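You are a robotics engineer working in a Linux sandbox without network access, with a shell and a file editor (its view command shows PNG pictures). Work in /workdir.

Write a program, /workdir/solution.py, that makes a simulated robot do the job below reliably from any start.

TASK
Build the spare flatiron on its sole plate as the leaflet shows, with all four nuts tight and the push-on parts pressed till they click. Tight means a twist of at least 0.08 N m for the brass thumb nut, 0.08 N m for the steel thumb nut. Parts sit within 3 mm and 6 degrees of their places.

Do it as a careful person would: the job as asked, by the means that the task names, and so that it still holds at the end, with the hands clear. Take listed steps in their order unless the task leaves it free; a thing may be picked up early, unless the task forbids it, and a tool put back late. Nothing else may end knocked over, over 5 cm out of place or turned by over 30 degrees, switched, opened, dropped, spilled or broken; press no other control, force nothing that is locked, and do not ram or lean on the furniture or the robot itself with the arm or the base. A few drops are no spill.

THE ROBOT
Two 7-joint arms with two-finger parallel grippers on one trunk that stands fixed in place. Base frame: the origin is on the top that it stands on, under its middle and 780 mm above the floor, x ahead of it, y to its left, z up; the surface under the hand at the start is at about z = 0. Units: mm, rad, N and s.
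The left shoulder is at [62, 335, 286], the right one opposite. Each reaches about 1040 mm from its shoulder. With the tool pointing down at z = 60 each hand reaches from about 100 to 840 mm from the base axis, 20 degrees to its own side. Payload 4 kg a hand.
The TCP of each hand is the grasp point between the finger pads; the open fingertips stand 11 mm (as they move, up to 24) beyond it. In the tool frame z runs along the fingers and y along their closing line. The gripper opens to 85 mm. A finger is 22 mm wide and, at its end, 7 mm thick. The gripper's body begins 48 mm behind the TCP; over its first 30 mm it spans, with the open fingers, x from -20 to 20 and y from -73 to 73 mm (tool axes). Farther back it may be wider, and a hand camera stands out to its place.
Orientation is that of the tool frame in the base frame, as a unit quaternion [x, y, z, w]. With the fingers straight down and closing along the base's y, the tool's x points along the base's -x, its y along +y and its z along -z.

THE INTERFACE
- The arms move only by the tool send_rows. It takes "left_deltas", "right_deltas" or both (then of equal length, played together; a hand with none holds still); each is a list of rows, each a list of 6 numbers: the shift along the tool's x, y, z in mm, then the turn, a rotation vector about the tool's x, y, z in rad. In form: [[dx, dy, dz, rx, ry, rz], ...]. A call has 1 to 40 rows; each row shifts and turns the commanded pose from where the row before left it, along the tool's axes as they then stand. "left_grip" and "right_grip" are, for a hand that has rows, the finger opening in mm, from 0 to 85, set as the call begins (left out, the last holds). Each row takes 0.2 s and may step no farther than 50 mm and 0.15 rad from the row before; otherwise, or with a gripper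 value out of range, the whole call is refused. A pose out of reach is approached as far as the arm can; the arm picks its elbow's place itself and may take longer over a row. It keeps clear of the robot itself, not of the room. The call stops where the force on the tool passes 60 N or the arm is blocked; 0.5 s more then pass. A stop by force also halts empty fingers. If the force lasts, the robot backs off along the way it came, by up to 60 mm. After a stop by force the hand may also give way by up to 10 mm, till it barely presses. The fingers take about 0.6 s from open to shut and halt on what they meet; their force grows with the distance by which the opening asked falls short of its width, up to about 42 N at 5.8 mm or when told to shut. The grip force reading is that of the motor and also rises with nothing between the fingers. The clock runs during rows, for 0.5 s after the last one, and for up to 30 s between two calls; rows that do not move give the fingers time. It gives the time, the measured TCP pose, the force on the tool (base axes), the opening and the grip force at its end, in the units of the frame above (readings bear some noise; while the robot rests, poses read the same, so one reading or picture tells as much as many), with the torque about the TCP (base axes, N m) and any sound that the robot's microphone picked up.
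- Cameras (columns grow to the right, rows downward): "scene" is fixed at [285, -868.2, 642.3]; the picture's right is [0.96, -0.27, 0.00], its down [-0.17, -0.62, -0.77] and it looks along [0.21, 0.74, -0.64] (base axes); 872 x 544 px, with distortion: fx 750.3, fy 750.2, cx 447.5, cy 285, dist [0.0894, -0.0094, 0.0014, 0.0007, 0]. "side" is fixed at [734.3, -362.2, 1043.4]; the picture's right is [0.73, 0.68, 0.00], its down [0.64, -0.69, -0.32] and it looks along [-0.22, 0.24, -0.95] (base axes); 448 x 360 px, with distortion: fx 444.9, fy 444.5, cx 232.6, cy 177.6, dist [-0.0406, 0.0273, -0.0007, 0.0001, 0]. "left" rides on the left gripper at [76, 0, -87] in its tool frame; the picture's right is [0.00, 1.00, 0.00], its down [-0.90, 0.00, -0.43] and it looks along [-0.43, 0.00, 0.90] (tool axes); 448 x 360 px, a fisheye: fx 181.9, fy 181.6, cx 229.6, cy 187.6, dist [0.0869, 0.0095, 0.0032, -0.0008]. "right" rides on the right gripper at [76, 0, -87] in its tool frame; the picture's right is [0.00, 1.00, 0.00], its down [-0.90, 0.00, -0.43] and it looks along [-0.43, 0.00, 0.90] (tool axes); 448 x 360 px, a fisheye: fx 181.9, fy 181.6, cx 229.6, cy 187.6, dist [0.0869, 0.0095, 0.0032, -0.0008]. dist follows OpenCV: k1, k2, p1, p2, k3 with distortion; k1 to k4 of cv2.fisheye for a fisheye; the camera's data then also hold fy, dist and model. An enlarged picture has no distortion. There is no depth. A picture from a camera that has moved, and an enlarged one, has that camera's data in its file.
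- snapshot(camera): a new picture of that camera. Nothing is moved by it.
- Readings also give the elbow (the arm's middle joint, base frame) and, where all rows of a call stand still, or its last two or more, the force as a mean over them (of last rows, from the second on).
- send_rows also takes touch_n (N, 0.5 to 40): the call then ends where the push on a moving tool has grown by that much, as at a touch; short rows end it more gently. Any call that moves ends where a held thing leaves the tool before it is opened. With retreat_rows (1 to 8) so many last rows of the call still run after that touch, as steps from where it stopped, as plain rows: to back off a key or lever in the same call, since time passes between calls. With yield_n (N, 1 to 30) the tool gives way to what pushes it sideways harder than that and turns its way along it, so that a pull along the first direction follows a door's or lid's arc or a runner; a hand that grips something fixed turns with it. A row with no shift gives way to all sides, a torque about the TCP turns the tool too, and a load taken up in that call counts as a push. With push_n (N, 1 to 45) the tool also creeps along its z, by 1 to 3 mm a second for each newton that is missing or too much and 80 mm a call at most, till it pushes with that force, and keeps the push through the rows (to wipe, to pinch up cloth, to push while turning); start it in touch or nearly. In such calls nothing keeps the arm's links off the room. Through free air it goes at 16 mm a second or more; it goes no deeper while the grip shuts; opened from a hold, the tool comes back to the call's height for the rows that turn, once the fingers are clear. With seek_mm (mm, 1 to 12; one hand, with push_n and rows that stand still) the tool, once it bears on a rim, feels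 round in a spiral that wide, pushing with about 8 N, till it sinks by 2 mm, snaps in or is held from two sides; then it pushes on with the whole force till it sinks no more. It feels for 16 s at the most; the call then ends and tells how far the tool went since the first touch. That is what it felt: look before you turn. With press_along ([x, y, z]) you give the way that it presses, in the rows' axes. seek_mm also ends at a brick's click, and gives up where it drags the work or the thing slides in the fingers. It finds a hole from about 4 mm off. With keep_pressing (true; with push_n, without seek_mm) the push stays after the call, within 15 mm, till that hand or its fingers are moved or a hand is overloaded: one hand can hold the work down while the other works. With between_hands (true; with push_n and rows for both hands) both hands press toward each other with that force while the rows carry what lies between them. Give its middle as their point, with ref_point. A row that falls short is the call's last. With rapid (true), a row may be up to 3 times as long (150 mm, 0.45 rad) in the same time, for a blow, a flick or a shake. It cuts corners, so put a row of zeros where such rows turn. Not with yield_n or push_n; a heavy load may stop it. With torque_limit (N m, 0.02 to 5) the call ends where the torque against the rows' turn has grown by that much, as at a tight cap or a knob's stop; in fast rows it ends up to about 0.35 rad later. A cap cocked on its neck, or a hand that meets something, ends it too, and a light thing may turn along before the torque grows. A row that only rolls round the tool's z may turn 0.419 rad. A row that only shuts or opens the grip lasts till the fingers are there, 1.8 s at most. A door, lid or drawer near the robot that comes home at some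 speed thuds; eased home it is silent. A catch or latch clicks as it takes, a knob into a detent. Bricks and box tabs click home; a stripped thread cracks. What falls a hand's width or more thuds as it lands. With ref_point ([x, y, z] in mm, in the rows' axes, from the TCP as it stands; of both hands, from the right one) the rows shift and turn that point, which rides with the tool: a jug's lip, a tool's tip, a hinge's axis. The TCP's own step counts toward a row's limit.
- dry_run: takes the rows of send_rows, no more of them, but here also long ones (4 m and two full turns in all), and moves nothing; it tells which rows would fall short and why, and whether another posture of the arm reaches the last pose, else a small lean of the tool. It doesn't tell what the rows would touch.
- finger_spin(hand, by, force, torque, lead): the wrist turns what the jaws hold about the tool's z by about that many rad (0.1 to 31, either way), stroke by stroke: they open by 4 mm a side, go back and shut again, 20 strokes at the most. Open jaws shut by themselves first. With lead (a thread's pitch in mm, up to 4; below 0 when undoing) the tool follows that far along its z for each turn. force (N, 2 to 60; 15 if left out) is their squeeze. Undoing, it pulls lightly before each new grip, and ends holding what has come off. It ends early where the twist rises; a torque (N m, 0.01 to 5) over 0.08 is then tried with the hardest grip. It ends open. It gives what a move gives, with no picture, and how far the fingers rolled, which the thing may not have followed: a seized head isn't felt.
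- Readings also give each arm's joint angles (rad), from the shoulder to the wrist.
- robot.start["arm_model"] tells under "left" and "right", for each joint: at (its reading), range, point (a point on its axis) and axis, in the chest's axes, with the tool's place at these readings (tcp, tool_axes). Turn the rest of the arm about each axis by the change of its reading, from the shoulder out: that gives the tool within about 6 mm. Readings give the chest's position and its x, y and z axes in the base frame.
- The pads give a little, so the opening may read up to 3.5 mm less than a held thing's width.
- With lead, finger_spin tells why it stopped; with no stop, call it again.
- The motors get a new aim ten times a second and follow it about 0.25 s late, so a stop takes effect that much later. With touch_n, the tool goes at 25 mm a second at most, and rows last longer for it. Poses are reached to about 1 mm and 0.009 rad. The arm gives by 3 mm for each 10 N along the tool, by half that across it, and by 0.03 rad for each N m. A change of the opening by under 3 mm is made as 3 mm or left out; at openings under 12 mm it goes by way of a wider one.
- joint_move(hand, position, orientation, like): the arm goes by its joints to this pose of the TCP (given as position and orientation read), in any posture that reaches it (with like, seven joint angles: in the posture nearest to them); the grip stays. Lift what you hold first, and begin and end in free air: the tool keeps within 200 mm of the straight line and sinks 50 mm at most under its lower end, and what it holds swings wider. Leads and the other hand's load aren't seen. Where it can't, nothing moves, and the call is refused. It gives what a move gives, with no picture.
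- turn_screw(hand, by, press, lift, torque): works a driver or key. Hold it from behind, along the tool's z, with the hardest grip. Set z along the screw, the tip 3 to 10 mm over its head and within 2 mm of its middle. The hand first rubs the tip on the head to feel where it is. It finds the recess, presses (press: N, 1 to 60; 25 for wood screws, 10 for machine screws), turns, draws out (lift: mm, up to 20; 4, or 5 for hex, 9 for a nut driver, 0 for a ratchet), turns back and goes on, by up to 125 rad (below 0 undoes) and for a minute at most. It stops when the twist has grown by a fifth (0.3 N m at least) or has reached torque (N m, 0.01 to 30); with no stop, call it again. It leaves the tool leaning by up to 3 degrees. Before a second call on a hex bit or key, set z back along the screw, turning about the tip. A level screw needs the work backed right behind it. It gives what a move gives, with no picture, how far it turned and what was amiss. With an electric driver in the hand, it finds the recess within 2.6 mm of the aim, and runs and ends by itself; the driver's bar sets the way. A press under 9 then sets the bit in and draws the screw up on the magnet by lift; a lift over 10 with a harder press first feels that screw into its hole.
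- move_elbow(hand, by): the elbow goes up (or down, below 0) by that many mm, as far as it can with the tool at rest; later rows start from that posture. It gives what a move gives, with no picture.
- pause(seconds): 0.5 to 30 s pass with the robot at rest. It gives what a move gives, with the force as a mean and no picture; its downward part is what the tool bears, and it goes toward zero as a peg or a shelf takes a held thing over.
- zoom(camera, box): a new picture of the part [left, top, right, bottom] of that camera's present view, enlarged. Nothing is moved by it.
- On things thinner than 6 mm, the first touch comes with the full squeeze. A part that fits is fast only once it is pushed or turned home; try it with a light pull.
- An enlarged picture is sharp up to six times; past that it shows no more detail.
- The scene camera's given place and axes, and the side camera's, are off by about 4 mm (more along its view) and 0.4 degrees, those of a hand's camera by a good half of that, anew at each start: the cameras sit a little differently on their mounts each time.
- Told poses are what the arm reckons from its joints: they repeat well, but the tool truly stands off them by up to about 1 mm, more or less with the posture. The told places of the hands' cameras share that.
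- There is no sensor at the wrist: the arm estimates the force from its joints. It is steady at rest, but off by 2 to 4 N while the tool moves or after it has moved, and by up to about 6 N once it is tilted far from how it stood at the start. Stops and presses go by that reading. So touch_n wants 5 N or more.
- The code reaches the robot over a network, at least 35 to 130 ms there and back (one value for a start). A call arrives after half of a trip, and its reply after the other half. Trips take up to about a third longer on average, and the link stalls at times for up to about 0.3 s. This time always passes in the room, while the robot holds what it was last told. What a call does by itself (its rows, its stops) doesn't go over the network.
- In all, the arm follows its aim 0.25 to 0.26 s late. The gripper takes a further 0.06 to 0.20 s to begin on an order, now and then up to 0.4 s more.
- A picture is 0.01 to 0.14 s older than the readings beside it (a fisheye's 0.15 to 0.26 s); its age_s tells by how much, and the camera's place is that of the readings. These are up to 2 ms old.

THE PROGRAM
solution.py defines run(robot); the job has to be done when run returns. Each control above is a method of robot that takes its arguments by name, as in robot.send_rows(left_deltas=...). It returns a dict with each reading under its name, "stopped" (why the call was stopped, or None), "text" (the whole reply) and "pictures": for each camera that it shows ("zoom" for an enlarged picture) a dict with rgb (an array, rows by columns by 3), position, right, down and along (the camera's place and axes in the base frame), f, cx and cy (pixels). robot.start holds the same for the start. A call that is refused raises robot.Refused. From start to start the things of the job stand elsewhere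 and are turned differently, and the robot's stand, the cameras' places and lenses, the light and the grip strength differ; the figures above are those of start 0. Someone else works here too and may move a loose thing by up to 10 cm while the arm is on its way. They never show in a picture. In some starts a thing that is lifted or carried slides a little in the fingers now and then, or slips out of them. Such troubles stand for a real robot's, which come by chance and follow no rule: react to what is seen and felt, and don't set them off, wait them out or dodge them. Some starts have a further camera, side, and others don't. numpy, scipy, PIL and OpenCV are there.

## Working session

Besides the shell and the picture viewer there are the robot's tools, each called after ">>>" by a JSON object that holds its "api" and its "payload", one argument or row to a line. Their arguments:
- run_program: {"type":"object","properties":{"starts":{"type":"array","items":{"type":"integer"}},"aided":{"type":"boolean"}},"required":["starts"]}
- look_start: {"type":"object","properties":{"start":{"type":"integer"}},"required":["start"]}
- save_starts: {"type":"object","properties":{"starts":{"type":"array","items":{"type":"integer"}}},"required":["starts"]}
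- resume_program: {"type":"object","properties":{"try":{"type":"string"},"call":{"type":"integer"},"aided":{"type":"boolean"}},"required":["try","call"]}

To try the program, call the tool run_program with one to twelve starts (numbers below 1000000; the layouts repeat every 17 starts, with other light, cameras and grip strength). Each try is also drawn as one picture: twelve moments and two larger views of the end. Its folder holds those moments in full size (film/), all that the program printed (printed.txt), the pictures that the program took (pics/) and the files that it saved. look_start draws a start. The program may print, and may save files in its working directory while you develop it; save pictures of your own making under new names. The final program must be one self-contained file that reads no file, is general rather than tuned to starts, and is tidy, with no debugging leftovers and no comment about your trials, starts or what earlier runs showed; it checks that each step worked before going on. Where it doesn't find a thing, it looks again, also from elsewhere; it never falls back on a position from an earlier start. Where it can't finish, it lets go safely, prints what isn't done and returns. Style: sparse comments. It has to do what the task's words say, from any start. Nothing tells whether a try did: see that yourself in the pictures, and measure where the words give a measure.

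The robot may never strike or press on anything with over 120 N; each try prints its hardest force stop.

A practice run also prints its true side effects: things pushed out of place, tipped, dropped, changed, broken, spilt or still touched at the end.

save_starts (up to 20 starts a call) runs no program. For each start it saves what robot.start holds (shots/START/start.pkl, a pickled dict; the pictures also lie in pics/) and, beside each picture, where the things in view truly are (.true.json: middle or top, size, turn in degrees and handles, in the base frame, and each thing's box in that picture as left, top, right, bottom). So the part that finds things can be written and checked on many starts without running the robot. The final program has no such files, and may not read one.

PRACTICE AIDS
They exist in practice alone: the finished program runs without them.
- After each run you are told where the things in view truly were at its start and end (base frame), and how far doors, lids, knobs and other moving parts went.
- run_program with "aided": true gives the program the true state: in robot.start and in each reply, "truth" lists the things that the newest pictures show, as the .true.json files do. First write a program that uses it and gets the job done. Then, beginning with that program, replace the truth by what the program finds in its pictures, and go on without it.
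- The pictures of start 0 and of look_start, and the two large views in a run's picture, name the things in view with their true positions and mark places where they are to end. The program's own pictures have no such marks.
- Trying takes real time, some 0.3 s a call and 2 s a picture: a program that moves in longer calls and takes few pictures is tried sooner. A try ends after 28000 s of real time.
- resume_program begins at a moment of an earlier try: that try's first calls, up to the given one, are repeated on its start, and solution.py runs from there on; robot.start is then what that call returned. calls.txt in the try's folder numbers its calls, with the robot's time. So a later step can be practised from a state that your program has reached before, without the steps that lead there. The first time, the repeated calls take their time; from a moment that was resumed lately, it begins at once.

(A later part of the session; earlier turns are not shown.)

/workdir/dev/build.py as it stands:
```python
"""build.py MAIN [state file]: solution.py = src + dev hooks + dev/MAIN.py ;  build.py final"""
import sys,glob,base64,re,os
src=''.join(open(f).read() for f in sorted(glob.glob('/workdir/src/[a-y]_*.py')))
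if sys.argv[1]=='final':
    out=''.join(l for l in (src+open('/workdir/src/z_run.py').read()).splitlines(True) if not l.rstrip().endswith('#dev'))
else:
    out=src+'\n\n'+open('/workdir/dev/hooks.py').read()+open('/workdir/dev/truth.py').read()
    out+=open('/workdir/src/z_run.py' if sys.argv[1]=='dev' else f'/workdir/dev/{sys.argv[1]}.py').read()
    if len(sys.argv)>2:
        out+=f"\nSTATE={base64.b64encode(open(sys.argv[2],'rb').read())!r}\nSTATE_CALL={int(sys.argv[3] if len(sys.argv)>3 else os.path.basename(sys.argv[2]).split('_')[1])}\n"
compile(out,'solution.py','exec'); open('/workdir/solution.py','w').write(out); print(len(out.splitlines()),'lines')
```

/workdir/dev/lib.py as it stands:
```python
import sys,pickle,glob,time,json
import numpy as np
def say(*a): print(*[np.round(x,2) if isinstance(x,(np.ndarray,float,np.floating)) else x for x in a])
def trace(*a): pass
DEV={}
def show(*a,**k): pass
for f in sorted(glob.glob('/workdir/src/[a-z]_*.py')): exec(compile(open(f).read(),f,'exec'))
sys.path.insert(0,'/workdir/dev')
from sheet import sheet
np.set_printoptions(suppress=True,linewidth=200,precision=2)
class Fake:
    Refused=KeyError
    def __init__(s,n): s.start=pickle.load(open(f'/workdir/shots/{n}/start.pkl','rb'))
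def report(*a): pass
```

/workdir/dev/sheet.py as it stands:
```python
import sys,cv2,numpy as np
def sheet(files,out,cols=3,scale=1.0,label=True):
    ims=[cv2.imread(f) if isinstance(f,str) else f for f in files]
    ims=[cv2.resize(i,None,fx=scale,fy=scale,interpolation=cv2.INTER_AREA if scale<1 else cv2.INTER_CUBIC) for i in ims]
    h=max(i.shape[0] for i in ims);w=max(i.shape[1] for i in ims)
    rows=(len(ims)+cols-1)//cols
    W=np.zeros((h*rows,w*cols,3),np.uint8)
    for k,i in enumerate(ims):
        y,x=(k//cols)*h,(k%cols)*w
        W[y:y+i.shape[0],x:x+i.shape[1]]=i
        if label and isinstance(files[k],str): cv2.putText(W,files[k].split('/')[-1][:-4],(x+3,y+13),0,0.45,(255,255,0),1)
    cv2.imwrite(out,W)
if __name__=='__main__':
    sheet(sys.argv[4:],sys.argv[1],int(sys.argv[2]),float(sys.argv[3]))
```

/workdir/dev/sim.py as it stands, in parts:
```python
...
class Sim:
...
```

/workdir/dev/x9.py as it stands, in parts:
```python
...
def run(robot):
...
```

```bash
cd /workdir; cat src/g_scout.py src/z_run.py; cat dev/hooks.py dev/truth.py
```

```text
class Mover:
    """Takes the hands about, one at a time; held is the grasp in the active one."""

    def __init__(self, rig, world):
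        self.rig, self.world, self.active, self.held = rig, world, None, None

    def park(self, arm):
        side = np.sign(arm.shoulder[1])
        T = pose(downward(side * 0.4), arm.shoulder + [290, side * 120, 65])
        if apart(arm.aim, T)[0] > 20:
            self.travel(arm, T)

    def take_over(self, arm):
        if arm is not self.active:
            for other in self.rig.arms:
                if other is not arm:
                    self.park(other)
            self.active = arm

    def outline(self, *widths):
        """Balls that fill the hand at these openings and between them, and what it holds."""
        low, high = (4 * round(f(widths) / 4) for f in (min, max))
        balls = [gripper_balls(width, width) for width in {low, (low + high) / 2, high}]
        if self.held:
            points = carry(inv(self.held.inner), self.held.body.kind.balls[:, :3])
            balls.append(np.c_[points, np.ones(len(points))])
        return np.vstack(balls)

    @property
    def load(self):
        return [self.held.body] if self.held else []

    def travel(self, arm, goal, grip=None, still=0):
        """Takes the hand to the goal: straight if that is near and free, else over whatever lies between."""
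        balls = self.outline(arm.width, arm.width if grip is None else grip)
        options = dict(grip=grip, step=24 if self.held else 45, still=still)
        poised = self.mind_elbow(arm)
        length, twist = apart(arm.aim, goal)
        if length < 140 and twist < 0.45:
            if self.world.clearance(between(arm.aim, goal, 0, 8), balls, self.load).min() > 4 and arm.can_follow([goal]):
                return self.go(arm, goal, **options)
        if grip is not None and abs(grip - arm.width) > 3:
            raised = np.array([lifted(arm.aim, h) for h in range(0, 150, 10)])
            k = np.argmax(self.world.clearance(raised, balls) > 4)
            if k:
                self.go(arm, raised[k], step=20)
        posture = self.world.postures(arm, goal[None])[0][0]
        change = np.abs(posture - arm.reading('joint angles'))
        if abs(posture[1]) < 0.3:
            change[:3] *= 0.4
        ways = [self.glide, self.leap] if poised and (self.held or change.max() < 1.0) else [self.leap, self.glide]
        if not any(way(arm, goal, balls, **options) for way in ways):
            self.world.shunned.append((arm, goal, 3))
            raise NoWay('the arm found no way')

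    def glide(self, arm, goal, balls, still=0, **options):
        """Goes by rows, in stretches: the elbow sinks as the hand turns, and is raised again between them."""
        for path in self.world.route(arm, goal, balls, self.load, options['step']):
            if arm.can_follow(path):
                twist = sum(apart(A, B)[1] for A, B in zip(path, path[1:]))
                *first, last = np.array_split(np.array(path), int(twist / 1.7) + 1)
                for stretch in first:
                    self.go(arm, *stretch, **options)
                    if not self.mind_elbow(arm):
                        return False
                self.go(arm, *last, still=still, **options)
                return True
        return False

    def leap(self, arm, goal, balls, still, **options):
        """Goes up, across by the joints, and down again."""
        height = 60 + max(carry(b.pose, b.shape.corners)[:, 2].max() for b in self.world.bodies if b not in self.load)
        start, end = (self.world.perch(arm, lifted(T, max(0, height - (carry(T, balls[:, :3])[:, 2] - balls[:, 3]).min())))
                      for T in (arm.aim, goal))
        like = self.world.postures(arm, goal[None])[0][0]
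        return (self.glide(arm, start, balls, **options)
                and (arm.swing_to(end, like) or self.swing_in_stages(arm, end, like))
                and self.glide(arm, goal, balls, still=still, **options))

    def swing_in_stages(self, arm, end, like):
        """Goes by the joints over two higher poses with the hand straight down, which share the wrist's turn."""
        start, roll = arm.aim[:3, 3], arm.reading('joint angles')[6]
        for share in (0.2, 0.8):
            point = np.r_[(start + share * (end[:3, 3] - start))[:2], max(start[2], end[2, 3]) + 50]
            poses = np.array([self.world.perch(arm, pose(downward(a), point)) for a in HEADINGS])
            q, merit, _ = self.world.postures(arm, poses)
            k = np.argmax(merit - np.abs(q[:, 6] - roll - share * (like[6] - roll)))
            arm.swing_to(poses[k], q[k])
        return arm.swing_to(end, like)

    def mind_elbow(self, arm):
        """Raises the elbow if it has sunk; tells whether it then stands about as high as it should."""
        height = self.world.postures(arm, arm.aim[None])[2][0, 2]
        arm.raise_elbow(height)
        return arm.reading('elbow')[2] > height - 160

    def holding(self):
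        return self.held is not None and self.active.width > max(self.held.hold.width - 9, self.held.hold.width / 2)

    def go(self, arm, *poses, **options):
        reply = arm.move(*poses, **options)
        if self.held and not self.holding():
            raise Trouble('the part left the fingers')
        if reply['stopped'] or apart(arm.pose, poses[-1])[0] > 6:
            raise Trouble(reply['stopped'] or 'the hand fell short')

    def vantage(self, arm, hover, offsets, width):
        """Of the poses at these offsets (hand's axes) from the hover, those that the hand can take."""
        poses = np.array([lifted(T, max(0, hover[2, 3] - T[2, 3])) for T in (hover @ shift(*o) for o in offsets)])
        free = self.world.clearance(poses, self.outline(width), self.load)
        return poses[(self.world.postures(arm, poses)[1] > 0) & (free > 5)]


class Scout(Mover):
    """Keeps track of the board with its jig, the iron as far as it is built, and the loose parts."""

    def __init__(self, rig):
        super().__init__(rig, World(rig.arms, sight_board(rig)))
        self.sole, self.jig = Body(SOLE, self.world.board.pose @ SOLE_PLACE), Body(JIG, self.world.board.pose)
        self.iron, self.leads, self.gains, self.surveys, self.misses = [self.sole], [], np.ones(3), 0, []
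        self.world.bodies = self.fixed

    def prepare(self):
        """Calibrates each hand's camera, over the board if the fingers do not stand out where the hand is."""
        for arm in self.rig.arms:
            if not arm.calibrate():
                self.take_over(arm)
                self.travel(arm, pose(downward(0), carry(self.world.board.pose, (0, -30, 220))))
                if not arm.calibrate():
                    raise Hopeless(f'the {arm.side} camera does not show the fingers')

    @property
    def fixed(self):
        return [self.jig, *self.iron]

    @property
    def loose(self):
        return [body for body in self.world.bodies if body not in self.fixed]

    def screens(self, *but):
        return [(BOARD.shape, self.world.board.pose, -1)] + [(b.shape, b.pose, 0.3) for b in self.world.bodies if b not in but]

    def look(self, arm, point, radius):
        view = arm.look(point, radius)
        if view:
            view.gains = self.gains
        return [view] if view else []

    def plan_stereo(self, point, distance, axis):
        """An arm and two poses that show the point from well apart, and from along the axis; rather ones not yet tried."""
        leans = [turn(turn(Z, a) @ X, tilt) for tilt in (0.15, 0.35, 0.55) for a in HEADINGS[::2]]
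        poses = np.array([pose(L @ downward(a), point) for L in leans for a in HEADINGS[::2]]) @ shift(-20, 0, -distance)
        rays = unit((poses @ MOUNT)[:, :3, 3] - point)
        sight = np.concatenate([point + rays[:, None] * np.arange(30, 150, 10)[:, None], np.full((len(rays), 12, 1), 12)], -1)
        worth = self.world.clearance(None, sight, cap=0) / 5 - 3 * np.arccos(rays[:, 2]) ** 2
        worth += 6 * np.minimum(np.abs(rays @ axis), 0.62) - 99 * (self.world.clearance(poses, gripper_balls(85, 0), cap=20) < 15)
        pairs = 6 * np.minimum(np.arccos(np.clip(rays @ rays.T, -1, 1)), 0.8)
        pairs -= 0.5 * np.arccos(np.clip(poses[:, :3, 0] @ poses[:, :3, 0].T, -1, 1))
        options = []
        for arm in self.rig.arms:
            merit = self.world.postures(arm, poses)[1]
            merit = np.where(merit > 0, 2 * merit, -99) + worth - self.world.shunning(arm, poses, 0.4 * distance)
            way = np.array([0.3 * twist + length / 500 for length, twist in (apart(arm.aim, T) for T in poses)])
            total = pairs + merit + (merit - way)[:, None] + 0.6 * (arm is self.active) + 0.6 * (arm is self.rig.arms[0])
            options.append((total.max(), arm, poses[list(np.unravel_index(total.argmax(), total.shape))]))
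        return max(options, key=lambda o: o[0])

    def stereo(self, point, radius, distance, axis=(0, 0, 0)):
        """Two enlarged pictures of the place, or none."""
        for _ in range(4):
            merit, arm, poses = self.plan_stereo(point, distance, axis)
            if merit < -50:
                distance += 40
                continue
            self.take_over(arm)
            try:
                views = []
                for T in poses:
                    self.travel(arm, T, grip=85, still=3)
                    views += self.look(arm, point, radius)
                    self.world.shunned.append((arm, T, 0.7))
                return views
            except NoWay:
                continue
        return []

    def survey(self):
        """Looks over the board and round it; each time with other, and more, views."""
        world, views, more = self.world, [], min(self.surveys, 2)
        self.surveys += 1
        low, high = -BOARD_HALF - [70 + 50 * more, 65], BOARD_HALF + [70 + 50 * more, 20]
        for i, x in enumerate(np.linspace(low[0] + 110, high[0] - 110, 4 + more)):
            for y in np.linspace(high[1] - 110 + 25 * more, low[1] + 115 - 25 * more, 2 + (more > 0))[::(-1) ** i]:
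                views += self.stereo(carry(world.board.pose, (x, y, 0)), 125, 235)
        fits = [fit(BOARD.shape, T, views, (20, 14, 10, 7, 4, 3, 2, 1, 1), [20, 20, 0.3, 1e-4, 1e-4, 0.03])
                for T in [world.board.pose, self.sole.pose @ inv(SOLE_PLACE)][:self.surveys]]
        score, T = max(((support(BOARD.shape, T, views), T) for T in fits), key=lambda f: f[0])
        if score < 0.3:
            raise Trouble('the board is not where it was')
        self.displace([world.board, self.jig] + [world.behind, self.sole] * (self.surveys == 1), T @ inv(world.board.pose))
        self.gains = balance(views, T)
        for view in views:
            view.gains = self.gains
        say('survey', T[:3, 3], np.degrees(heading(T[:3, 0])), support(BOARD.shape, T, views), support(SOLE.shape, self.sole.pose, views), self.gains * 255)  #dev
        world.bodies, self.leads = self.fixed, []
        self.review(views, (low, high), self.lacking(self.fixed))

    @staticmethod
    def displace(bodies, change):
        for body in bodies:
            body.pose = change @ body.pose

    @staticmethod
    def lacking(bodies):
        return list(Counter(step.kind for step in LEAFLET.values()) - Counter(body.kind for body in bodies))

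    def square(self, point, half):
        middle = carry(inv(self.world.board.pose), point)[:2]
        return middle - half, middle + half

    def forget(self, bodies):
        self.world.bodies, self.leads = ([b for b in known if b not in bodies] for known in (self.world.bodies, self.leads))

    def review(self, views, region, kinds, hints=(), focus=(), bar=LIKELY):
        """Adds the parts of these kinds that the views show."""
        found, leads = search(views, self.world, self.iron, list(dict.fromkeys(kinds)), region, hints, focus, bar)
        self.world.bodies += found
        self.leads += [] if focus else leads
        for body in found:
            body.sure = body.kind.large
        report('close' if focus else 'review', found, leads, views, self.screens(*found), hints)  #dev
        return found

    def look_round(self, point, kind, hints=()):
        """Renews what is known to lie within a hand's length of the point, seeking this kind of part and all lost ones."""
        views = self.stereo(point, 140, 230)
        if len(views) < 2:
            return
        hints = list(hints)
        for body in self.loose + self.leads:
            if np.linalg.norm(body.middle - point) < 125 and len(showing(views, body.middle, 5)) == 2:
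                screens = self.screens(body)
                if body.kind is kind or body in self.loose and GONE > judged(
                        body.kind, refined(body, views, screens, self.world.floors, 3), views, screens).score:
                    hints.append(body)
        self.forget(hints)
        self.review(views, self.square(point, 135), [kind, *self.lacking(self.world.bodies)], hints)
        for body in hints:
            body.sure = False
            self.leads += [body] * all(overlap(body, other) < 0.1 for other in self.loose + self.leads if other.kind is body.kind)

    def examine(self, body, bar):
        """Makes sure from close by what lies where the body was seen, and which way round; tells whether it is such a part."""
        point, lying = body.middle, body.kind.socket and abs(body.pose[2, 2]) < 0.7
        views = self.stereo(point, 50, 97, body.pose[:3, 2] * bool(lying))
        rivals = [b for b in self.loose + self.leads
                  if not b.sure and (np.linalg.norm(b.middle - point) < 12 or overlap(b, body) > 0.1)]
        self.forget(rivals)
        if len(views) < 2:
            return False
        others = [] if body.handled else self.lacking(b for b in self.world.bodies if b.sure or b in self.fixed)
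        found = self.review(views, self.square(point, 45), [body.kind, *others], rivals, [point], bar)
        for part in [part for part in found if np.linalg.norm(part.middle - point) < 20]:
            wrong = upside_down(part, views) if part.kind.socket else part.kind is SPACER and part.tilt > np.pi / 2
            part.sure = wrong is not None
            if wrong:
                part.pose = flipped(part.kind, part.pose)
        return any(part.kind is body.kind for part in found)

    def missed(self, body):
        return sum(np.linalg.norm(body.middle - point) < 12 for point in self.misses)

    def find(self, kind, seat, near):
        """A loose part of this kind, as seen from close by: one at the seat, or else rather one near the given point."""
        def at_seat(b):
            return b in self.loose and np.linalg.norm((b.middle - seat)[:2]) < 6

        for k, renew in enumerate([None, self.survey, partial(self.look_round, self.sole.middle, kind), self.survey, self.survey]):
            if renew:
                renew()
            for _ in range(8):
                options = [b for b in self.loose + self.leads if b.kind is kind and (b.sure or at_seat(b) or self.missed(b) < k + 2)]
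                if not options:
                    break
                body = max(options, key=lambda b: (at_seat(b), b.sure, b in self.loose, b.score - 0.1 * self.missed(b)
                                                   + 0.1 * (np.linalg.norm(b.middle - near) < 90)))
                if body.sure:
                    return body
                known = body in self.loose
                if kind.large or not self.examine(body, LIKELY - 0.02 * k):
                    self.forget([body])
                    self.misses.append(body.middle)
                    if known or kind.large:
                        self.look_round(body.middle, kind, [body])
        raise Hopeless(f'no {kind.name} is to be seen')


def sight_board(rig):
    """The board's rough pose, from all cameras; the hands draw aside if it does not show."""
    pictures = rig.robot.start['pictures']
    for _ in range(3):
        T = find_board([View(picture, told_camera(picture)) for picture in pictures.values()])
        if T is not None:
            return T
        for arm in rig.arms:
            arm.move(moved(arm.aim, (0, 60 * np.sign(arm.shoulder[1]), 40)), still=3)
        pictures = {name: rig.call('snapshot', camera=name)['pictures'][name] for name in pictures}
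    raise Hopeless('the board is not to be seen')


def run(robot):
    rig, builder, reason = Rig(robot), None, 'no click was heard'
    try:
        builder = Builder(rig)
        builder.prepare()
        for name in LEAFLET:
            checkpoint(name, builder)  #dev
            builder.build(name)
    except Exception as error:
        reason = error
        say(traceback.format_exc())  #dev
    if builder:
        checkpoint('end', builder)  #dev
        builder.withdraw()
    left = [name for name in LEAFLET if not builder or name not in builder.built or name in builder.silent]
    print(f'Not done: {", ".join(left)} ({reason}).' if left else 'The iron is built.')
import pickle, time, json, glob, io, base64, traceback
np.set_printoptions(suppress=True, linewidth=220, precision=2)
DEV = dict(calls=0, t=0.0, t0=time.time(), views=0, log=open('log.txt', 'a'), truth={})
def say(*a):
    print(f"[{DEV['calls']} {DEV['t']:.0f}s]", *[np.round(x, 2) if isinstance(x, (np.ndarray, float, np.floating)) else x for x in a], file=DEV['log'], flush=True)
class Late(BaseException): pass
def trace(name, args, reply):
    if DEV['t'] > DEV.get('limit', 5000) or time.time() - DEV['t0'] > DEV.get('limit', 5000) * 2.6:
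        DEV['limit'] = 1e9; raise Late()
    DEV['calls'] += 1
    DEV['t'] = reply.get('time_s', DEV['t'])
    if reply.get('truth'): DEV['seen'] = [t for t in DEV.get('seen', []) if all(t['name'] != u['name'] or 'nut' in t['name'] and np.linalg.norm(np.subtract(t['centre'], u['centre'])) > 8 for u in reply['truth'])] + reply['truth']
    for t in reply.get('truth') or []: DEV['truth'].setdefault(t['name'], []).append((DEV['calls'], t['centre'], t['yaw'], t['tilt']))
    short = {k: (f'{len(v)} rows' if 'deltas' in k else v) for k, v in args.items()}
    known = ('left_', 'right_', 'chest', 'time_s', 'text', 'pictures', 'truth', 'stopped')
    extra = {k: v for k, v in reply.items() if not k.startswith(known) and 'joints allow' not in k and 'of its own' not in k}
    side = args.get('hand') or args.get('camera') or ('left' if 'left_deltas' in args else 'right')
    with open('trace.txt', 'a') as f:
        print(DEV['calls'], f"{DEV['t']:.1f} real {time.time() - DEV['t0']:.0f} cpu {time.process_time():.0f}", name, short, '->', reply.get('stopped'),
              *[reply.get(f'{side}_{k}') for k in ('position', 'contact_force', 'width', 'joint angles', 'elbow')], extra, file=f)
    if name in ('finger_spin',) or 'push_n' in args or reply.get('stopped') and 'as much as was' not in reply['stopped'] or 'sound' in reply['text'] or any(w in reply['text'] for w in ('click', 'leant', 'out of reach', 'heard', 'thud')):
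        say('   reply', name, short, '|', (reply.get('stopped') or '')[:90], '|', ' ; '.join(l for l in reply['text'].split('\n') if not l.startswith(known) and 'joints allow' not in l))
class Keep(pickle.Pickler):
    def persistent_id(self, o):
        return self.table.get(id(o))
def dev_table(robot):
    g, t = globals(), {'robot': robot}
    for n, o in list(g.items()):
        if isinstance(o, type) and o.__module__ == Kind.__module__: t[n] = o
        if isinstance(o, Kind):
            t[n] = o; t[n + '.shape'] = o.shape
            for i, h in enumerate(o.holds): t[f'{n}.{i}'] = h
    return t
def dump(o, robot=None):
    b = io.BytesIO(); p = Keep(b); p.table = {id(v): k for k, v in dev_table(robot).items() if v is not None}; p.dump(o)
    return b.getvalue()
def load(f, robot=None):
    t = dev_table(robot); u = pickle.Unpickler(f); u.persistent_load = lambda k: t[k]
    return u.load()
def show(tag, views, bodies, screens=(), hints=()):
    names = {id(o): n for n, o in globals().items() if isinstance(o, Kind)}
    shapes = {id(o.shape): n for n, o in globals().items() if isinstance(o, Kind)}
    def scr(L): return [(shapes.get(id(s), 'fingers'), T, m) for s, T, m in L]
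    rec = dict(tag=tag, call=DEV['calls'], truth=DEV.get('seen'), hints=[(names[id(b.kind)], b.pose) for b in hints], bodies=[(names[id(b.kind)], T) for b, T in bodies if id(b.kind) in names], screens=scr(screens), views=[
        dict(png=cv2.imencode('.png', v.rgb)[1], f=v.f, fy=v.fy, cx=v.cx, cy=v.cy, dist=v.dist, model='fisheye' if v.fisheye else '', camera=v.camera, tool=getattr(v, 'tool', None), subject=getattr(v, 'subject', None), gains=getattr(v, 'gains', None),
             width=getattr(v, 'width', 85), side=getattr(v, 'side', ''), screens=scr(v.screens)) for v in views])
    with open('views.pkl', 'ab') as f: pickle.dump(rec, f)
    say(f"   views #{DEV['views']} {tag}"); DEV['views'] += 1
def checkpoint(tag, builder):
    now, builder.rig.now = builder.rig.now, {k: v for k, v in builder.rig.now.items() if k != 'pictures'}
    open(f"state_{DEV['calls']:04d}_{tag.replace(' ', '_')}.pkl", 'wb').write(dump(builder, builder.rig.robot))
    builder.rig.now = now
    say('=====', tag, f"real {time.time() - DEV['t0']:.0f} cpu {time.process_time():.0f}")
def resumed(robot):
    if not globals().get('STATE'): return None
    b = load(io.BytesIO(base64.b64decode(STATE)), robot); DEV['calls'] = STATE_CALL
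    b.rig.now = {**b.rig.now, **robot.start}
    for arm in b.rig.arms: arm.follow()
    return b
def report(tag, found, leads, views, screens, hints=()):
    line = ''
    for b in found:
        ts = [t for t in DEV.get('seen', []) if true_kind(t) is b.kind]
        t = min(ts, key=lambda t: np.linalg.norm(t['centre'] - b.middle)) if ts else None
        d = np.linalg.norm(t['centre'] - b.middle) if t else 0
        line += f" {b.kind.name.replace(' ', '_')}:{b.score * 100:.0f}/t{np.degrees(b.tilt):.0f}" + (f"!FAR{d:.0f}" if d > 3 else f"!T{t['tilt']}" if t and min(abs(np.degrees(b.tilt) - t['tilt']), abs(180 - np.degrees(b.tilt) - t['tilt'])) > 8 else '')
    say(tag, len(views), line, '| leads', *[f"{b.kind.name.split()[-1 if 'nut' not in b.kind.name else 0]}:{b.score * 100:.0f}" for b in leads if len(views) < 3 or b.kind not in [f.kind for f in found]], f'cpu {time.process_time():.0f}')
    search.options = []
    show(tag, views, [(b, b.pose) for b in found], screens, hints)
def nut_truth(B, arm, body, last):
    if last and DEV.get('seen'):
        arm.look(body.middle, 20)
        t = min(DEV['seen'], key=lambda t: np.linalg.norm(t['centre'] - body.middle))
        say('  nut truth', t['centre'][2], t['yaw'])
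TRUE_KINDS = {'element': ELEMENT, 'plate': PLATE, 'spacer': SPACER, 'thermostat': THERMOSTAT, 'block': BLOCK, 'cover': COVER,
              'deck': DECK, 'spindle': SPINDLE, 'fuse': FUSE, 'knob': KNOB, 'handle': HANDLE, 'bulb': BULB, 'lens': CAP, 'guard': SLEEVE}
def true_kind(t):
    w = t['name'].split()
    return (BRASS if w[0] == 'brass' else STEEL) if w[-1] == 'nut' else TRUE_KINDS.get(w[-1])
def true_poses(t):
    k = true_kind(t)
    out = []
    for sign in ((1, -1) if t['tilt'] > 3 else (1,)):
        R = turn(Z, rad(t['yaw'])) @ turn(X, sign * rad(t['tilt']))
        out.append(pose(R, np.array(t['centre']) - R @ k.middle))
    return k, out
def shot_truth(n):
    T = {}
    for f in glob.glob(f'/workdir/shots/{n}/pics/*.true.json'):
        t = json.load(open(f))
        for x in (t if isinstance(t, list) else t['things']): T[(x['name'], tuple(x['centre']))] = x
    return list(T.values())
def true_world(rig, things):
    el = [t for t in things if 'element' in t['name']][0]
    o = np.array(el['centre']) - [244, -152, 18]; o[2] = 0
    I = pose(turn(Z, rad(45)), np.array([477, -25, 16]) + o)
    world = World(rig.arms, I @ inv(SOLE_PLACE))
    sole, jig = Body(SOLE, I), Body(JIG, world.board.pose)
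    world.bodies = [sole, jig]
    for t in things:
        k, Ts = true_poses(t)
        if 3 < t['tilt'] < 60:
            p = carry(inv(world.board.pose), t['centre']); a = int(np.argmax(np.abs(p[:2]) - BOARD_HALF))
            out = world.board.pose[:3, a] * np.sign(p[a]); R = turn(np.cross(Z, out), rad(t['tilt'])) @ turn(Z, rad(t['yaw']))
            Ts = [pose(R, np.array(t['centre']) - R @ k.middle)]
        b = Body(k, Ts[-1]); b.guesses = Ts; world.bodies.append(b)
    if things and [t for t in things if t['centre'] == [749, -26, 22]]:
        R = swing(Z, turn(Z, rad(-2.2)) @ [8.9, 26, 0]); world.bodies.append(Body(CAP, pose(R, (790.1, 144.9, 18.5))))
        R = swing(Z, [34.4, -12, 0]); world.bodies.append(Body(SLEEVE, pose(R, (791.5, 98.6, 17))))
        h = [b for b in world.bodies if b.kind is HANDLE][0]; h.pose = h.guesses[0]
    B = Builder(rig); B.world, B.sole, B.jig, B.iron = world, sole, jig, [sole]
    return B
```

```bash
cd /workdir; cat dev/sim.py; cat dev/simall.sh
```

```text
"""sim.py LAYOUT[:seed[:faults]] ...: whole job on a kinematic robot with truth-based perception and a swept collision check"""
exec(open('/workdir/dev/lib.py').read()); exec(open('/workdir/dev/truth.py').read())
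import traceback, os, resource
VERBOSE=os.environ.get('V'); S=None; BLANK=np.zeros((448,448,3),np.uint8)
_say=say
def say(*a):
    if a[0]=='plan': S.plans.append(f"{S.step.split()[0][:5]}{'*' if a[1] else ''}:{a[2][0]}{a[4]:.0f}/{np.degrees(angle(a[6],-Z)):.0f}/m{a[10]:.1f}")
    if VERBOSE or a[0] in('TROUBLE','REFUSED','HIT','FAULT') or 'Traceback' in str(a[0]): _say(f'  [{S.n} {S.step} {S.t:.0f}s]',*a)
    if a[0]=='drag':
        _say('drag',*a[1:]); b=min(S.W.bodies[2:],key=lambda b:np.linalg.norm(b.middle-S.B.active.pose[:3,3]+[0,0,30])); b.pose=moved(b.pose,a[2]*[.5,.5,0]); S.settle(b)
def nut_truth(*a): pass
def checkpoint(name,B): S.step=name; S.B=B; S.marks.append((name,S.t))
class Refused(Exception): pass
class Sim:
    Refused=Refused
    def __init__(s,n,seed,faults):
        global S; S=s
        s.n,s.rng,s.faults,s.t,s.step,s.marks,s.hits,s.calls,s.picks=n,np.random.default_rng(seed),faults,0,'',[],[],Counter(),Counter()
        s.plans=[]; s.start=Fake(n).start; s.now={k:v for k,v in s.start.items() if k!='pictures'}
        rig=Rig(s); s.arms={a.side:a for a in rig.arms}
        global sight_board; sight_board=lambda rig:np.eye(4)
        s.W=W=true_world(rig,shot_truth(n)).world
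        s.sole=W.bodies[0]
        KINDS={st.kind.name:st.kind for st in LEAFLET.values()}; f=f'/workdir/dev/seen/{n}.pkl'
        if os.path.exists(f):
            F,L=pickle.load(open(f,'rb')); L=[(KINDS[k],W.board.pose@inv(F)@T,sc) for k,T,sc in L]
            W.bodies=[b for b in W.bodies if b.kind not in(CAP,SLEEVE)]+[Body(k,max([l for l in L if l[0] is k],key=lambda l:l[2])[1]) for k in (CAP,SLEEVE) if any(l[0] is k for l in L)]
            for b in W.bodies[2:]:
                for k,T,sc in L:
                    t=angle(T[:3,2],Z)
                    if k is b.kind and b.tilt>.05 and np.linalg.norm(carry(T,k.middle)-b.middle)<4 and min(abs(t-b.tilt),abs(np.pi-t-b.tilt))<.25: b.pose=pose(T[:3,:3],b.middle-T[:3,:3]@k.middle); break
        for k in (CAP,SLEEVE):
            if not any(b.kind is k for b in W.bodies):
                b=Body(k,np.eye(4)); W.bodies.append(b); s.scatter(b,carry(W.board.pose,(0,-60,0)),330,min(rests(k),key=lambda R:abs(R[2,2])))
        for b in W.bodies[2:]:
            if b.kind is HANDLE and b.tilt>.5: s.settle(b)
        sight_board=lambda rig:moved(W.board.pose,[*s.rng.normal(0,3,2),0],[0,0,s.rng.normal(0,.01)])
        s.T={k:a.pose for k,a in s.arms.items()}; s.q={k:a.reading('joint angles') for k,a in s.arms.items()}
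        s.w={k:85. for k in s.arms}; s.held={k:None for k in s.arms}; s.on={}; s.elbow={k:a.reading('elbow') for k,a in s.arms.items()}
    def settle(s,b): b.pose=resting(b.kind,at_rest(b.kind,b.pose[:3,:3]),np.r_[b.middle[:2],s.W.floor(b.middle)])
    def scatter(s,b,p,span,R):
        for _ in range(500):
            b.pose=pose(turn(Z,s.rng.uniform(0,7))@R,p+[*s.rng.uniform(-span,span,2),0]); s.settle(b)
            loc=carry(inv(s.W.board.pose),b.middle)
            if abs(loc[0])<360 and -150<loc[1]<100 and s.W.clearance(b.pose[None],b.kind.balls,bodies=[o for o in s.W.bodies if o is not b],cap=30)[0]>12: return
        raise RuntimeError('no place')
    def ik(s,side,T,q):
        Q,room,el,_=(v[0] for v in s.arms[side].solve(T[None],rad(np.arange(-80,81,4))))
        cost=np.abs(Q-q); 
        if abs(q[1])<.35: cost[:,:3]*=.2
        if abs(q[5])<.3: cost[:,[4,6]]*=.2
        c=np.where(room>0,np.square(cost).sum(1)+.02*np.tile(rad(np.arange(-80,81,4)),2)**2,99); k=c.argmin()
        return (Q[k],el[k]) if room[k]>0 and cost[k].max()<1 else None
    def reply(s,stopped=None,**k):
        for side in s.arms:
            s.now.update({f'{side}_position':s.T[side][:3,3].tolist(),f'{side}_orientation':Rotation.from_matrix(s.T[side][:3,:3]).as_quat().tolist(),
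              f'{side}_width':s.w[side],f'{side}_joint angles':s.q[side].tolist(),f'{side}_elbow':list(s.elbow[side])})
        return {**s.now,'stopped':stopped,'text':'',**k}
    def dry_run(s,**a):
        s.calls['dry']+=1; s.t+=.15; (key,rows),=a.items(); side=key[:-7]; T,q=s.T[side],s.q[side]
        assert len(rows)<=40
        for r in rows:
            n=int(max(np.linalg.norm(r[:3])/40,np.linalg.norm(r[3:])/.14))+1
            for i in range(1,n+1):
                o=s.ik(side,T@pose(turn(np.array(r[3:])*i/n),np.array(r[:3])*i/n),q)
                if o is None: return {'text':'short'}
                q=o[0]
            T=T@pose(turn(r[3:]),r[:3])
        return {'text':'ok'}
    def seat(s,b):
        """the leaflet step and true seat that the body is over"""
        for name,st in LEAFLET.items():
            if st.kind is b.kind and (not st.host or st.host in s.on) and s.on.get(name,b) is b:
                F=(s.on[st.host] if st.host else s.sole).pose@st.seat
                if np.linalg.norm((F-b.pose)[:2,3])<2.5 and b.tilt<.06: return name,st,F
    def check(s,side,poses,widths,what):
        h=s.held[side]; poses=np.array(poses); widths=np.round(np.array(widths)/2)*2; others=[b for b in s.W.bodies if not h or b is not h[0]]
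        for w in set(widths):
            P=poses[widths==w]; B=gripper_balls(w,w)
            for b in [s.W.board,s.W.behind]+others:
                if b is not s.W.board and b is not s.W.behind and np.linalg.norm(P[:,:3,3]-b.middle,axis=1).min()>b.kind.radius+330: continue
                c=s.W.clearance(P,B,bodies=[b],cap=1); own=np.linalg.norm(P[c.argmin(),:3,3]-b.middle)<b.kind.radius+22 and b.kind is getattr(LEAFLET.get(s.step),'kind',0)
                if c.min()<(-2.5 if own else -.6): s.hit(f'{side} hand w{w:.0f} vs {b.kind.name} {c.min():.1f} at {P[c.argmin(),:3,3].round()} tool {P[c.argmin(),:3,2].round(1)}')
        if h:
            b=h[0]; P=poses@inv(h[1]); keep=b.pose; pts=thinned(b.shape.skin[:,:3],400); pts=np.c_[pts,0*pts[:,0]]
            free=[]
            for T in P: b.pose=T; free.append(not s.seat(b))
            b.pose=keep; P=P[free]
            for o in [s.W.board,s.W.behind]+others if len(P) else []:
                c=s.W.clearance(P,pts,bodies=[o],cap=1)
                if c.min()<-1.5 and np.linalg.norm((P[c.argmin()]-h[2])[:2,3])>2: s.hit(f'{b.kind.name} vs {o.kind.name} {c.min():.1f} {what}')
    def hit(s,m):
        if not s.hits or s.hits[-1].split()[:5]!=m.split()[:5]: say('HIT',m,[f.name for f in traceback.extract_stack() if '/src/' in f.filename][-5:-2])
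        s.hits.append(m)
    def shut(s,side,goal):
        T=s.T[side]
        if s.held[side]:
            if goal>s.w[side]:
                b=s.held[side][0]; s.held[side]=None; s.release(b); s.w[side]=goal
            return
        s.w[side],old=goal,s.w[side]
        if goal>=old: return
        for b in s.W.bodies[2:]:
            p=carry(inv(T)@b.pose,np.vstack([b.shape.skin[:,:3],b.shape.corners])); p=p[(np.abs(p[:,0])<11)&(p[:,2]<tip(min(85,max(goal,12))))&(p[:,2]>-15)&(np.abs(p[:,1])<old/2+1)]
            if len(p) and np.ptp(p[:,1])>goal:
                w=np.ptp(p[:,1]); p=p[p[:,2]<tip(w)]
                if not len(p): continue
                s.w[side]=w=np.ptp(p[:,1])
                if b.kind.fit=='screw' and b in s.on.values(): s.nut=b; return
                b.pose=moved(b.pose,-T[:3,1]*(p[:,1].max()+p[:,1].min())/2)
                s.held[side]=(b,inv(b.pose)@T,b.pose); s.on={k:v for k,v in s.on.items() if v is not b}; s.picks[s.step]+=1; return
    def release(s,b):
        o=s.seat(b)
        if o and (b.pose-o[2])[2,3]<o[1].rise+1:
            s.on[o[0]]=b; yaw=heading(b.pose[:3,0]); b.pose=pose(turn(Z,yaw),o[2][:3,3]+[0,0,5.3*(b.kind.fit=='screw')])
        else:
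            gap=carry(b.pose,b.shape.corners)[:,2].min()-9
            if gap>6: say('HIT',f'{b.kind.name} let go {gap:.0f} over the board'); s.hits.append('drop')
            s.settle(b)
    def send_rows(s,touch_n=None,**a):
        s.calls['rows']+=1
        side='left' if 'left_deltas' in a else 'right'; rows=a[f'{side}_deltas']; T=s.T[side]; stopped=None
        if not 0<len(rows)<=40: raise Refused('rows')
        for r in rows:
            if np.linalg.norm(r[:3])>50 or np.linalg.norm(r[3:])>(.419 if not any(r[:5]) else .15): raise Refused(f'step {r}')
        w0=s.w[side]; s.nut=None if a.get(f'{side}_grip',0)>w0 else getattr(s,'nut',None)
        if f'{side}_grip' in a: s.shut(side,a[f'{side}_grip'])
        poses,widths,k=[T],[w0],0; s.t+=.65
        for r in rows:
            r=np.array(r); n=int(max(np.linalg.norm(r[:3])/(.5 if touch_n else 4),np.linalg.norm(r[3:])/.05))+1; A=T; s.t+=max(.2,np.linalg.norm(r[:3])/25*bool(touch_n))
            if r.any():
                o=s.ik(side,A@pose(turn(r[3:]),r[:3]),s.q[side])
                if o is None: say('HIT','fell short',[f.name for f in traceback.extract_stack() if '/src/' in f.filename][-5:-2]); s.hits.append('short'); break
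                s.q[side],s.elbow[side]=o
            h=s.held[side]
            for i in range(1,n+1):
                T=A@pose(turn(r[3:]*i/n),r[:3]*i/n); poses.append(T); widths.append(w0+(s.w[side]-w0)*np.clip((k+i/n-1)/3,0,1))
                if h: h[0].pose=T@inv(h[1])
                if touch_n and T[2,3]<poses[-2][2,3]:
                    if h:
                        o=s.seat(h[0]); c=carry(h[0].pose,h[0].shape.corners)
                        if o and (h[0].pose-o[2])[2,3]<{'screw':5.3,'push':1,'loose':0}[h[0].kind.fit] or (c[:,2]-s.W.floor(c,0)).min()<0 or s.W.clearance(T[None],gripper_balls(round(s.w[side]),round(s.w[side])),bodies=[s.W.board])[0]<0: stopped='touch'
                    elif s.w[side]<3 and s.W.clearance(T[None],gripper_balls(0,0),bodies=s.W.bodies)[0]<0: stopped='touch'
                if stopped: break
            if s.nut is not None and r[5]>0:
                F=s.seat(s.nut)[2]; s.nut.pose[2,3]=max(F[2,3],s.nut.pose[2,3]-r[5]/2/np.pi*.8); s.nut.turns=getattr(s.nut,'turns',0)+r[5]/2/np.pi
            k+=1
            if h and not stopped and np.linalg.norm(r[:3])>10 and s.rng.random()<.006*s.faults:
                say('FAULT','drop',h[0].kind.name); s.check(side,poses,widths,''); poses,widths=[T],widths[-1:]; s.held[side]=None; s.w[side]=0; stopped='the held thing left the tool'
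                R=rests(h[0].kind); s.scatter(h[0],h[0].middle,60+h[0].kind.radius,R[s.rng.integers(len(R))])
            if stopped: break
        s.T[side]=T; s.check(side,poses,[s.w[side]]*len(poses) if s.held[side] else widths,'')
        if not s.held[side] and len(rows)>6 and s.rng.random()<.02*s.faults and T[2,3]>60:
            bs=[b for b in s.W.bodies[2:] if b.kind is getattr(LEAFLET.get(s.step),'kind',0) and b not in s.on.values()]
            if bs:
                b=min(bs,key=lambda b:np.linalg.norm(b.middle-T[:3,3])); say('FAULT','moved',b.kind.name); s.scatter(b,b.middle,70,at_rest(b.kind,b.pose[:3,:3]))
        return s.reply(stopped)
    def joint_move(s,hand,position,orientation,like=None):
        s.calls['joint']+=1; T=pose(Rotation.from_quat(orientation).as_matrix(),position); s.t+=4
        Q,room,el,_=(v[0] for v in s.arms[hand].solve(T[None]))
        if room.max()<=0: raise Refused('reach')
        k=np.where(room>0,np.abs(Q-(s.q[hand] if like is None else like)).sum(1),99).argmin()
        s.T[hand],s.q[hand],s.elbow[hand]=T,Q[k],el[k]
        if s.held[hand]: s.held[hand][0].pose=T@inv(s.held[hand][1])
        return s.reply()
    def move_elbow(s,hand,by):
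        s.t+=2; Q,room,el,_=(v[0] for v in s.arms[hand].solve(s.T[hand][None]))
        k=np.where((room>0)&(Q[:,5]*s.q[hand][5]>0)&(np.abs(Q-s.q[hand])[:,4:].max(1)<2.5),el[:,2],0).argmax()
        if room[k]>0: s.q[hand],s.elbow[hand]=Q[k],el[k]
        return s.reply()
    def zoom(s,camera,box):
        s.calls['zoom']+=1; s.t+=.15; L=s.start['pictures'][camera]; C=s.T[camera]@MOUNT
        assert box[2]>box[0] and box[3]>box[1]
        u=(np.array([(box[0],box[1]),(box[2],box[1]),(box[0],box[3]),(box[2],box[3]),((box[0]+box[2])/2,(box[1]+box[3])/2)],float)-[L['cx'],L['cy']])/L['f']
        r=np.linalg.norm(u,axis=1,keepdims=True)+1e-9; a=r/(1+.087*r*r); p=u/r*np.tan(np.minimum(a,1.3))
        f=448/np.ptp(p[:4],axis=0).max(); m=(p[:4].min(0)+p[:4].max(0))/2
        return {'pictures':{'zoom':dict(rgb=BLANK,f=f,cx=224-f*m[0],cy=224-f*m[1],position=C[:3,3],right=C[:3,0],down=C[:3,1],along=C[:3,2])},'text':'','stopped':None}
def truth_near(shape,T,views,reach):
    F=np.eye(4)
    if views and views[0].camera is views[0].__dict__.get('mount_of',MOUNT): F=inv(S.T[views[0].side])
    mid=np.mean(shape.bounds,0); out=[]
    for b in [S.W.board]+S.W.bodies:
        if b.shape is shape:
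            P=F@b.pose
            if b.kind is SPACER and P[:3,2]@T[:3,2]<0: b.pose=flipped(SPACER,b.pose); P=F@b.pose
            if b.kind.turns==0: R=swing(T[:3,2],P[:3,2])@T[:3,:3]; P=pose(R,P[:3,3])
            if b.kind.turns==2 and P[:3,0]@T[:3,0]<0: P=P@pose(turn(Z,np.pi))
            d=np.linalg.norm(carry(P,thinned(shape.corners,20))-carry(T,thinned(shape.corners,20)),axis=1).mean()
            scr=[(o.shape,F@o.pose,0) for o in S.W.bodies if o is not b] if b is not S.W.board else []
            if d<reach and sum(len(visible_edges(shape,P,v,scr)[0]) for v in views)>10: out.append((d,P))
    return min(out,key=lambda o:o[0])[1] if out else None
def noisy(T,k=1): return moved(T,S.rng.normal(0,.2*k,3))
def fit(shape,T,views,reaches,spread,axes=None,screens=(),pivot=None,start=None):
    P=truth_near(shape,T,views,1.5*reaches[0]); return T if P is None else noisy(P)
def support(shape,T,views,screens=(),reach=.5): return .8 if truth_near(shape,T,views,1.5) is not None else .1
def refined(body,views,screens,floors,reach): return fit(body.shape,body.pose,views,(reach,),0)
def judged(kind,T,views,screens):
    b=Body(kind,T); b.score=b.evidence=.75 if truth_near(kind.shape,T,views,1.5) is not None else .2; return b
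def balance(*a): return np.ones(3)
def slid(body,views): return body.pose
def upside_down(body,views): return False if any(abs(unit(v.eye-body.middle)@body.pose[:3,2])>.45 for v in views) else None
def search(views,world,iron,kinds,region,hints=(),focus=(),bar=LIKELY):
    found=[]
    for b in S.W.bodies[2:]:
        p=carry(inv(world.board.pose),b.middle)[:2]
        if b.kind in kinds and not(focus and b.kind.large) and (p>region[0]).all() and (p<region[1]).all() and len(showing(views,b.middle,0))>1 and not any(h and h[0] is b for h in S.held.values()):
            n=Body(b.kind,noisy(b.pose,1 if focus else 3)); n.score=n.evidence=.75
            if all(overlap(n,o)<=.1 for o in world.bodies): found.append(n)
    return found,[]
Arm.calibrate=lambda s:True
def _press(arm,forces):
    S.t+=1.3*len(forces)
    if S.rng.random()<(.5 if len(forces)<4 else .9): arm.rig.clicks+=1
Arm.press=_press
for a in sys.argv[1:] if sys.argv[0].endswith("sim.py") else []:
    n,seed,faults=(list(map(int,a.split(':')))+[0,0])[:3]; t0=time.process_time()
    robot=Sim(n,seed,faults); run(robot)
    print(a,f'on {len(S.on)} sim {S.t:.0f}s cpu {time.process_time()-t0:.0f}s mem {resource.getrusage(0).ru_maxrss//1024}',dict(S.calls),'hits',len(S.hits),'picks',{k:v for k,v in S.picks.items() if v>1},'turns',[round(float(getattr(b,'turns',0)),1) for b in S.on.values() if b.kind.fit=='screw'],flush=True)
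    if os.environ.get('P'): print('    ',*[p for p in S.plans if '*' not in p or '/0/' not in p or float(p.split('/m')[1])<3.5])
export OMP_NUM_THREADS=1 OPENBLAS_NUM_THREADS=1; cd /workdir
timeout 1500 python3 dev/sim.py $(for i in 0 1 2 3 4 5 6 7; do echo $i$1; done) > /tmp/s1.txt 2>&1 & timeout 1500 python3 dev/sim.py $(for i in 8 9 10 11 12 13 14 15 16; do echo $i$1; done) > /tmp/s2.txt 2>&1; wait
cat /tmp/s1.txt /tmp/s2.txt | grep -v "is built\|^  File\|^    [~a-z]*[~^.]\|^$" | sed -E "s/\{'dry[^}]*\}//; s/picks.*//" | cut -c1-330
```

```bash
cd /workdir; cat dev/lib.py; export OMP_NUM_THREADS=1 OPENBLAS_NUM_THREADS=1
cat > dev/t_x9.py <<'EOF'
import os,sys
exec(open('/workdir/dev/sim.py').read())
_cp=checkpoint; _s=say; _show=show; _rep=report; _tr=trace; _nt=nut_truth
os.makedirs('/tmp/x9',exist_ok=True); os.chdir('/tmp/x9')
exec(open('/workdir/dev/hooks.py').read())
_hcp=checkpoint
def checkpoint(n,B): _cp(n,B); _hcp(n,B)
def say(*a):
    if a[0] in ('SLIP','RESULT','schedule','TROUBLE'): print(*a)
show,report,trace,nut_truth=_show,_rep,_tr,_nt
exec(open('/workdir/dev/x9.py').read())
run(Sim(int(sys.argv[1]),0,0))
EOF
timeout 560 python3 dev/t_x9.py 4 2>&1 | cut -c1-250 | tail -40
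```

```text
import sys,pickle,glob,time,json
import numpy as np
def say(*a): print(*[np.round(x,2) if isinstance(x,(np.ndarray,float,np.floating)) else x for x in a])
def trace(*a): pass
DEV={}
def show(*a,**k): pass
for f in sorted(glob.glob('/workdir/src/[a-z]_*.py')): exec(compile(open(f).read(),f,'exec'))
sys.path.insert(0,'/workdir/dev')
from sheet import sheet
np.set_printoptions(suppress=True,linewidth=200,precision=2)
class Fake:
    Refused=KeyError
    def __init__(s,n): s.start=pickle.load(open(f'/workdir/shots/{n}/start.pkl','rb'))
def report(*a): pass
schedule {'element': 'sight', 'plate': 'between', 'left brass nut': 'between', 'right brass nut': 'between', 'spacer': 'between', 'thermostat': 'between'}
SLIP element sight [64.4 64.4 91.6]
TROUBLE element the part left the fingers
RESULT element FAILED Hopeless('it cannot be brought upright') 
FAILED element
```

```bash
cd /workdir; python3 dev/build.py x9; df -h /workdir | tail -1; du -sh runs
```

```text
2614 lines
/dev/vda        252G   15G   67G  19% /
13G	runs
```

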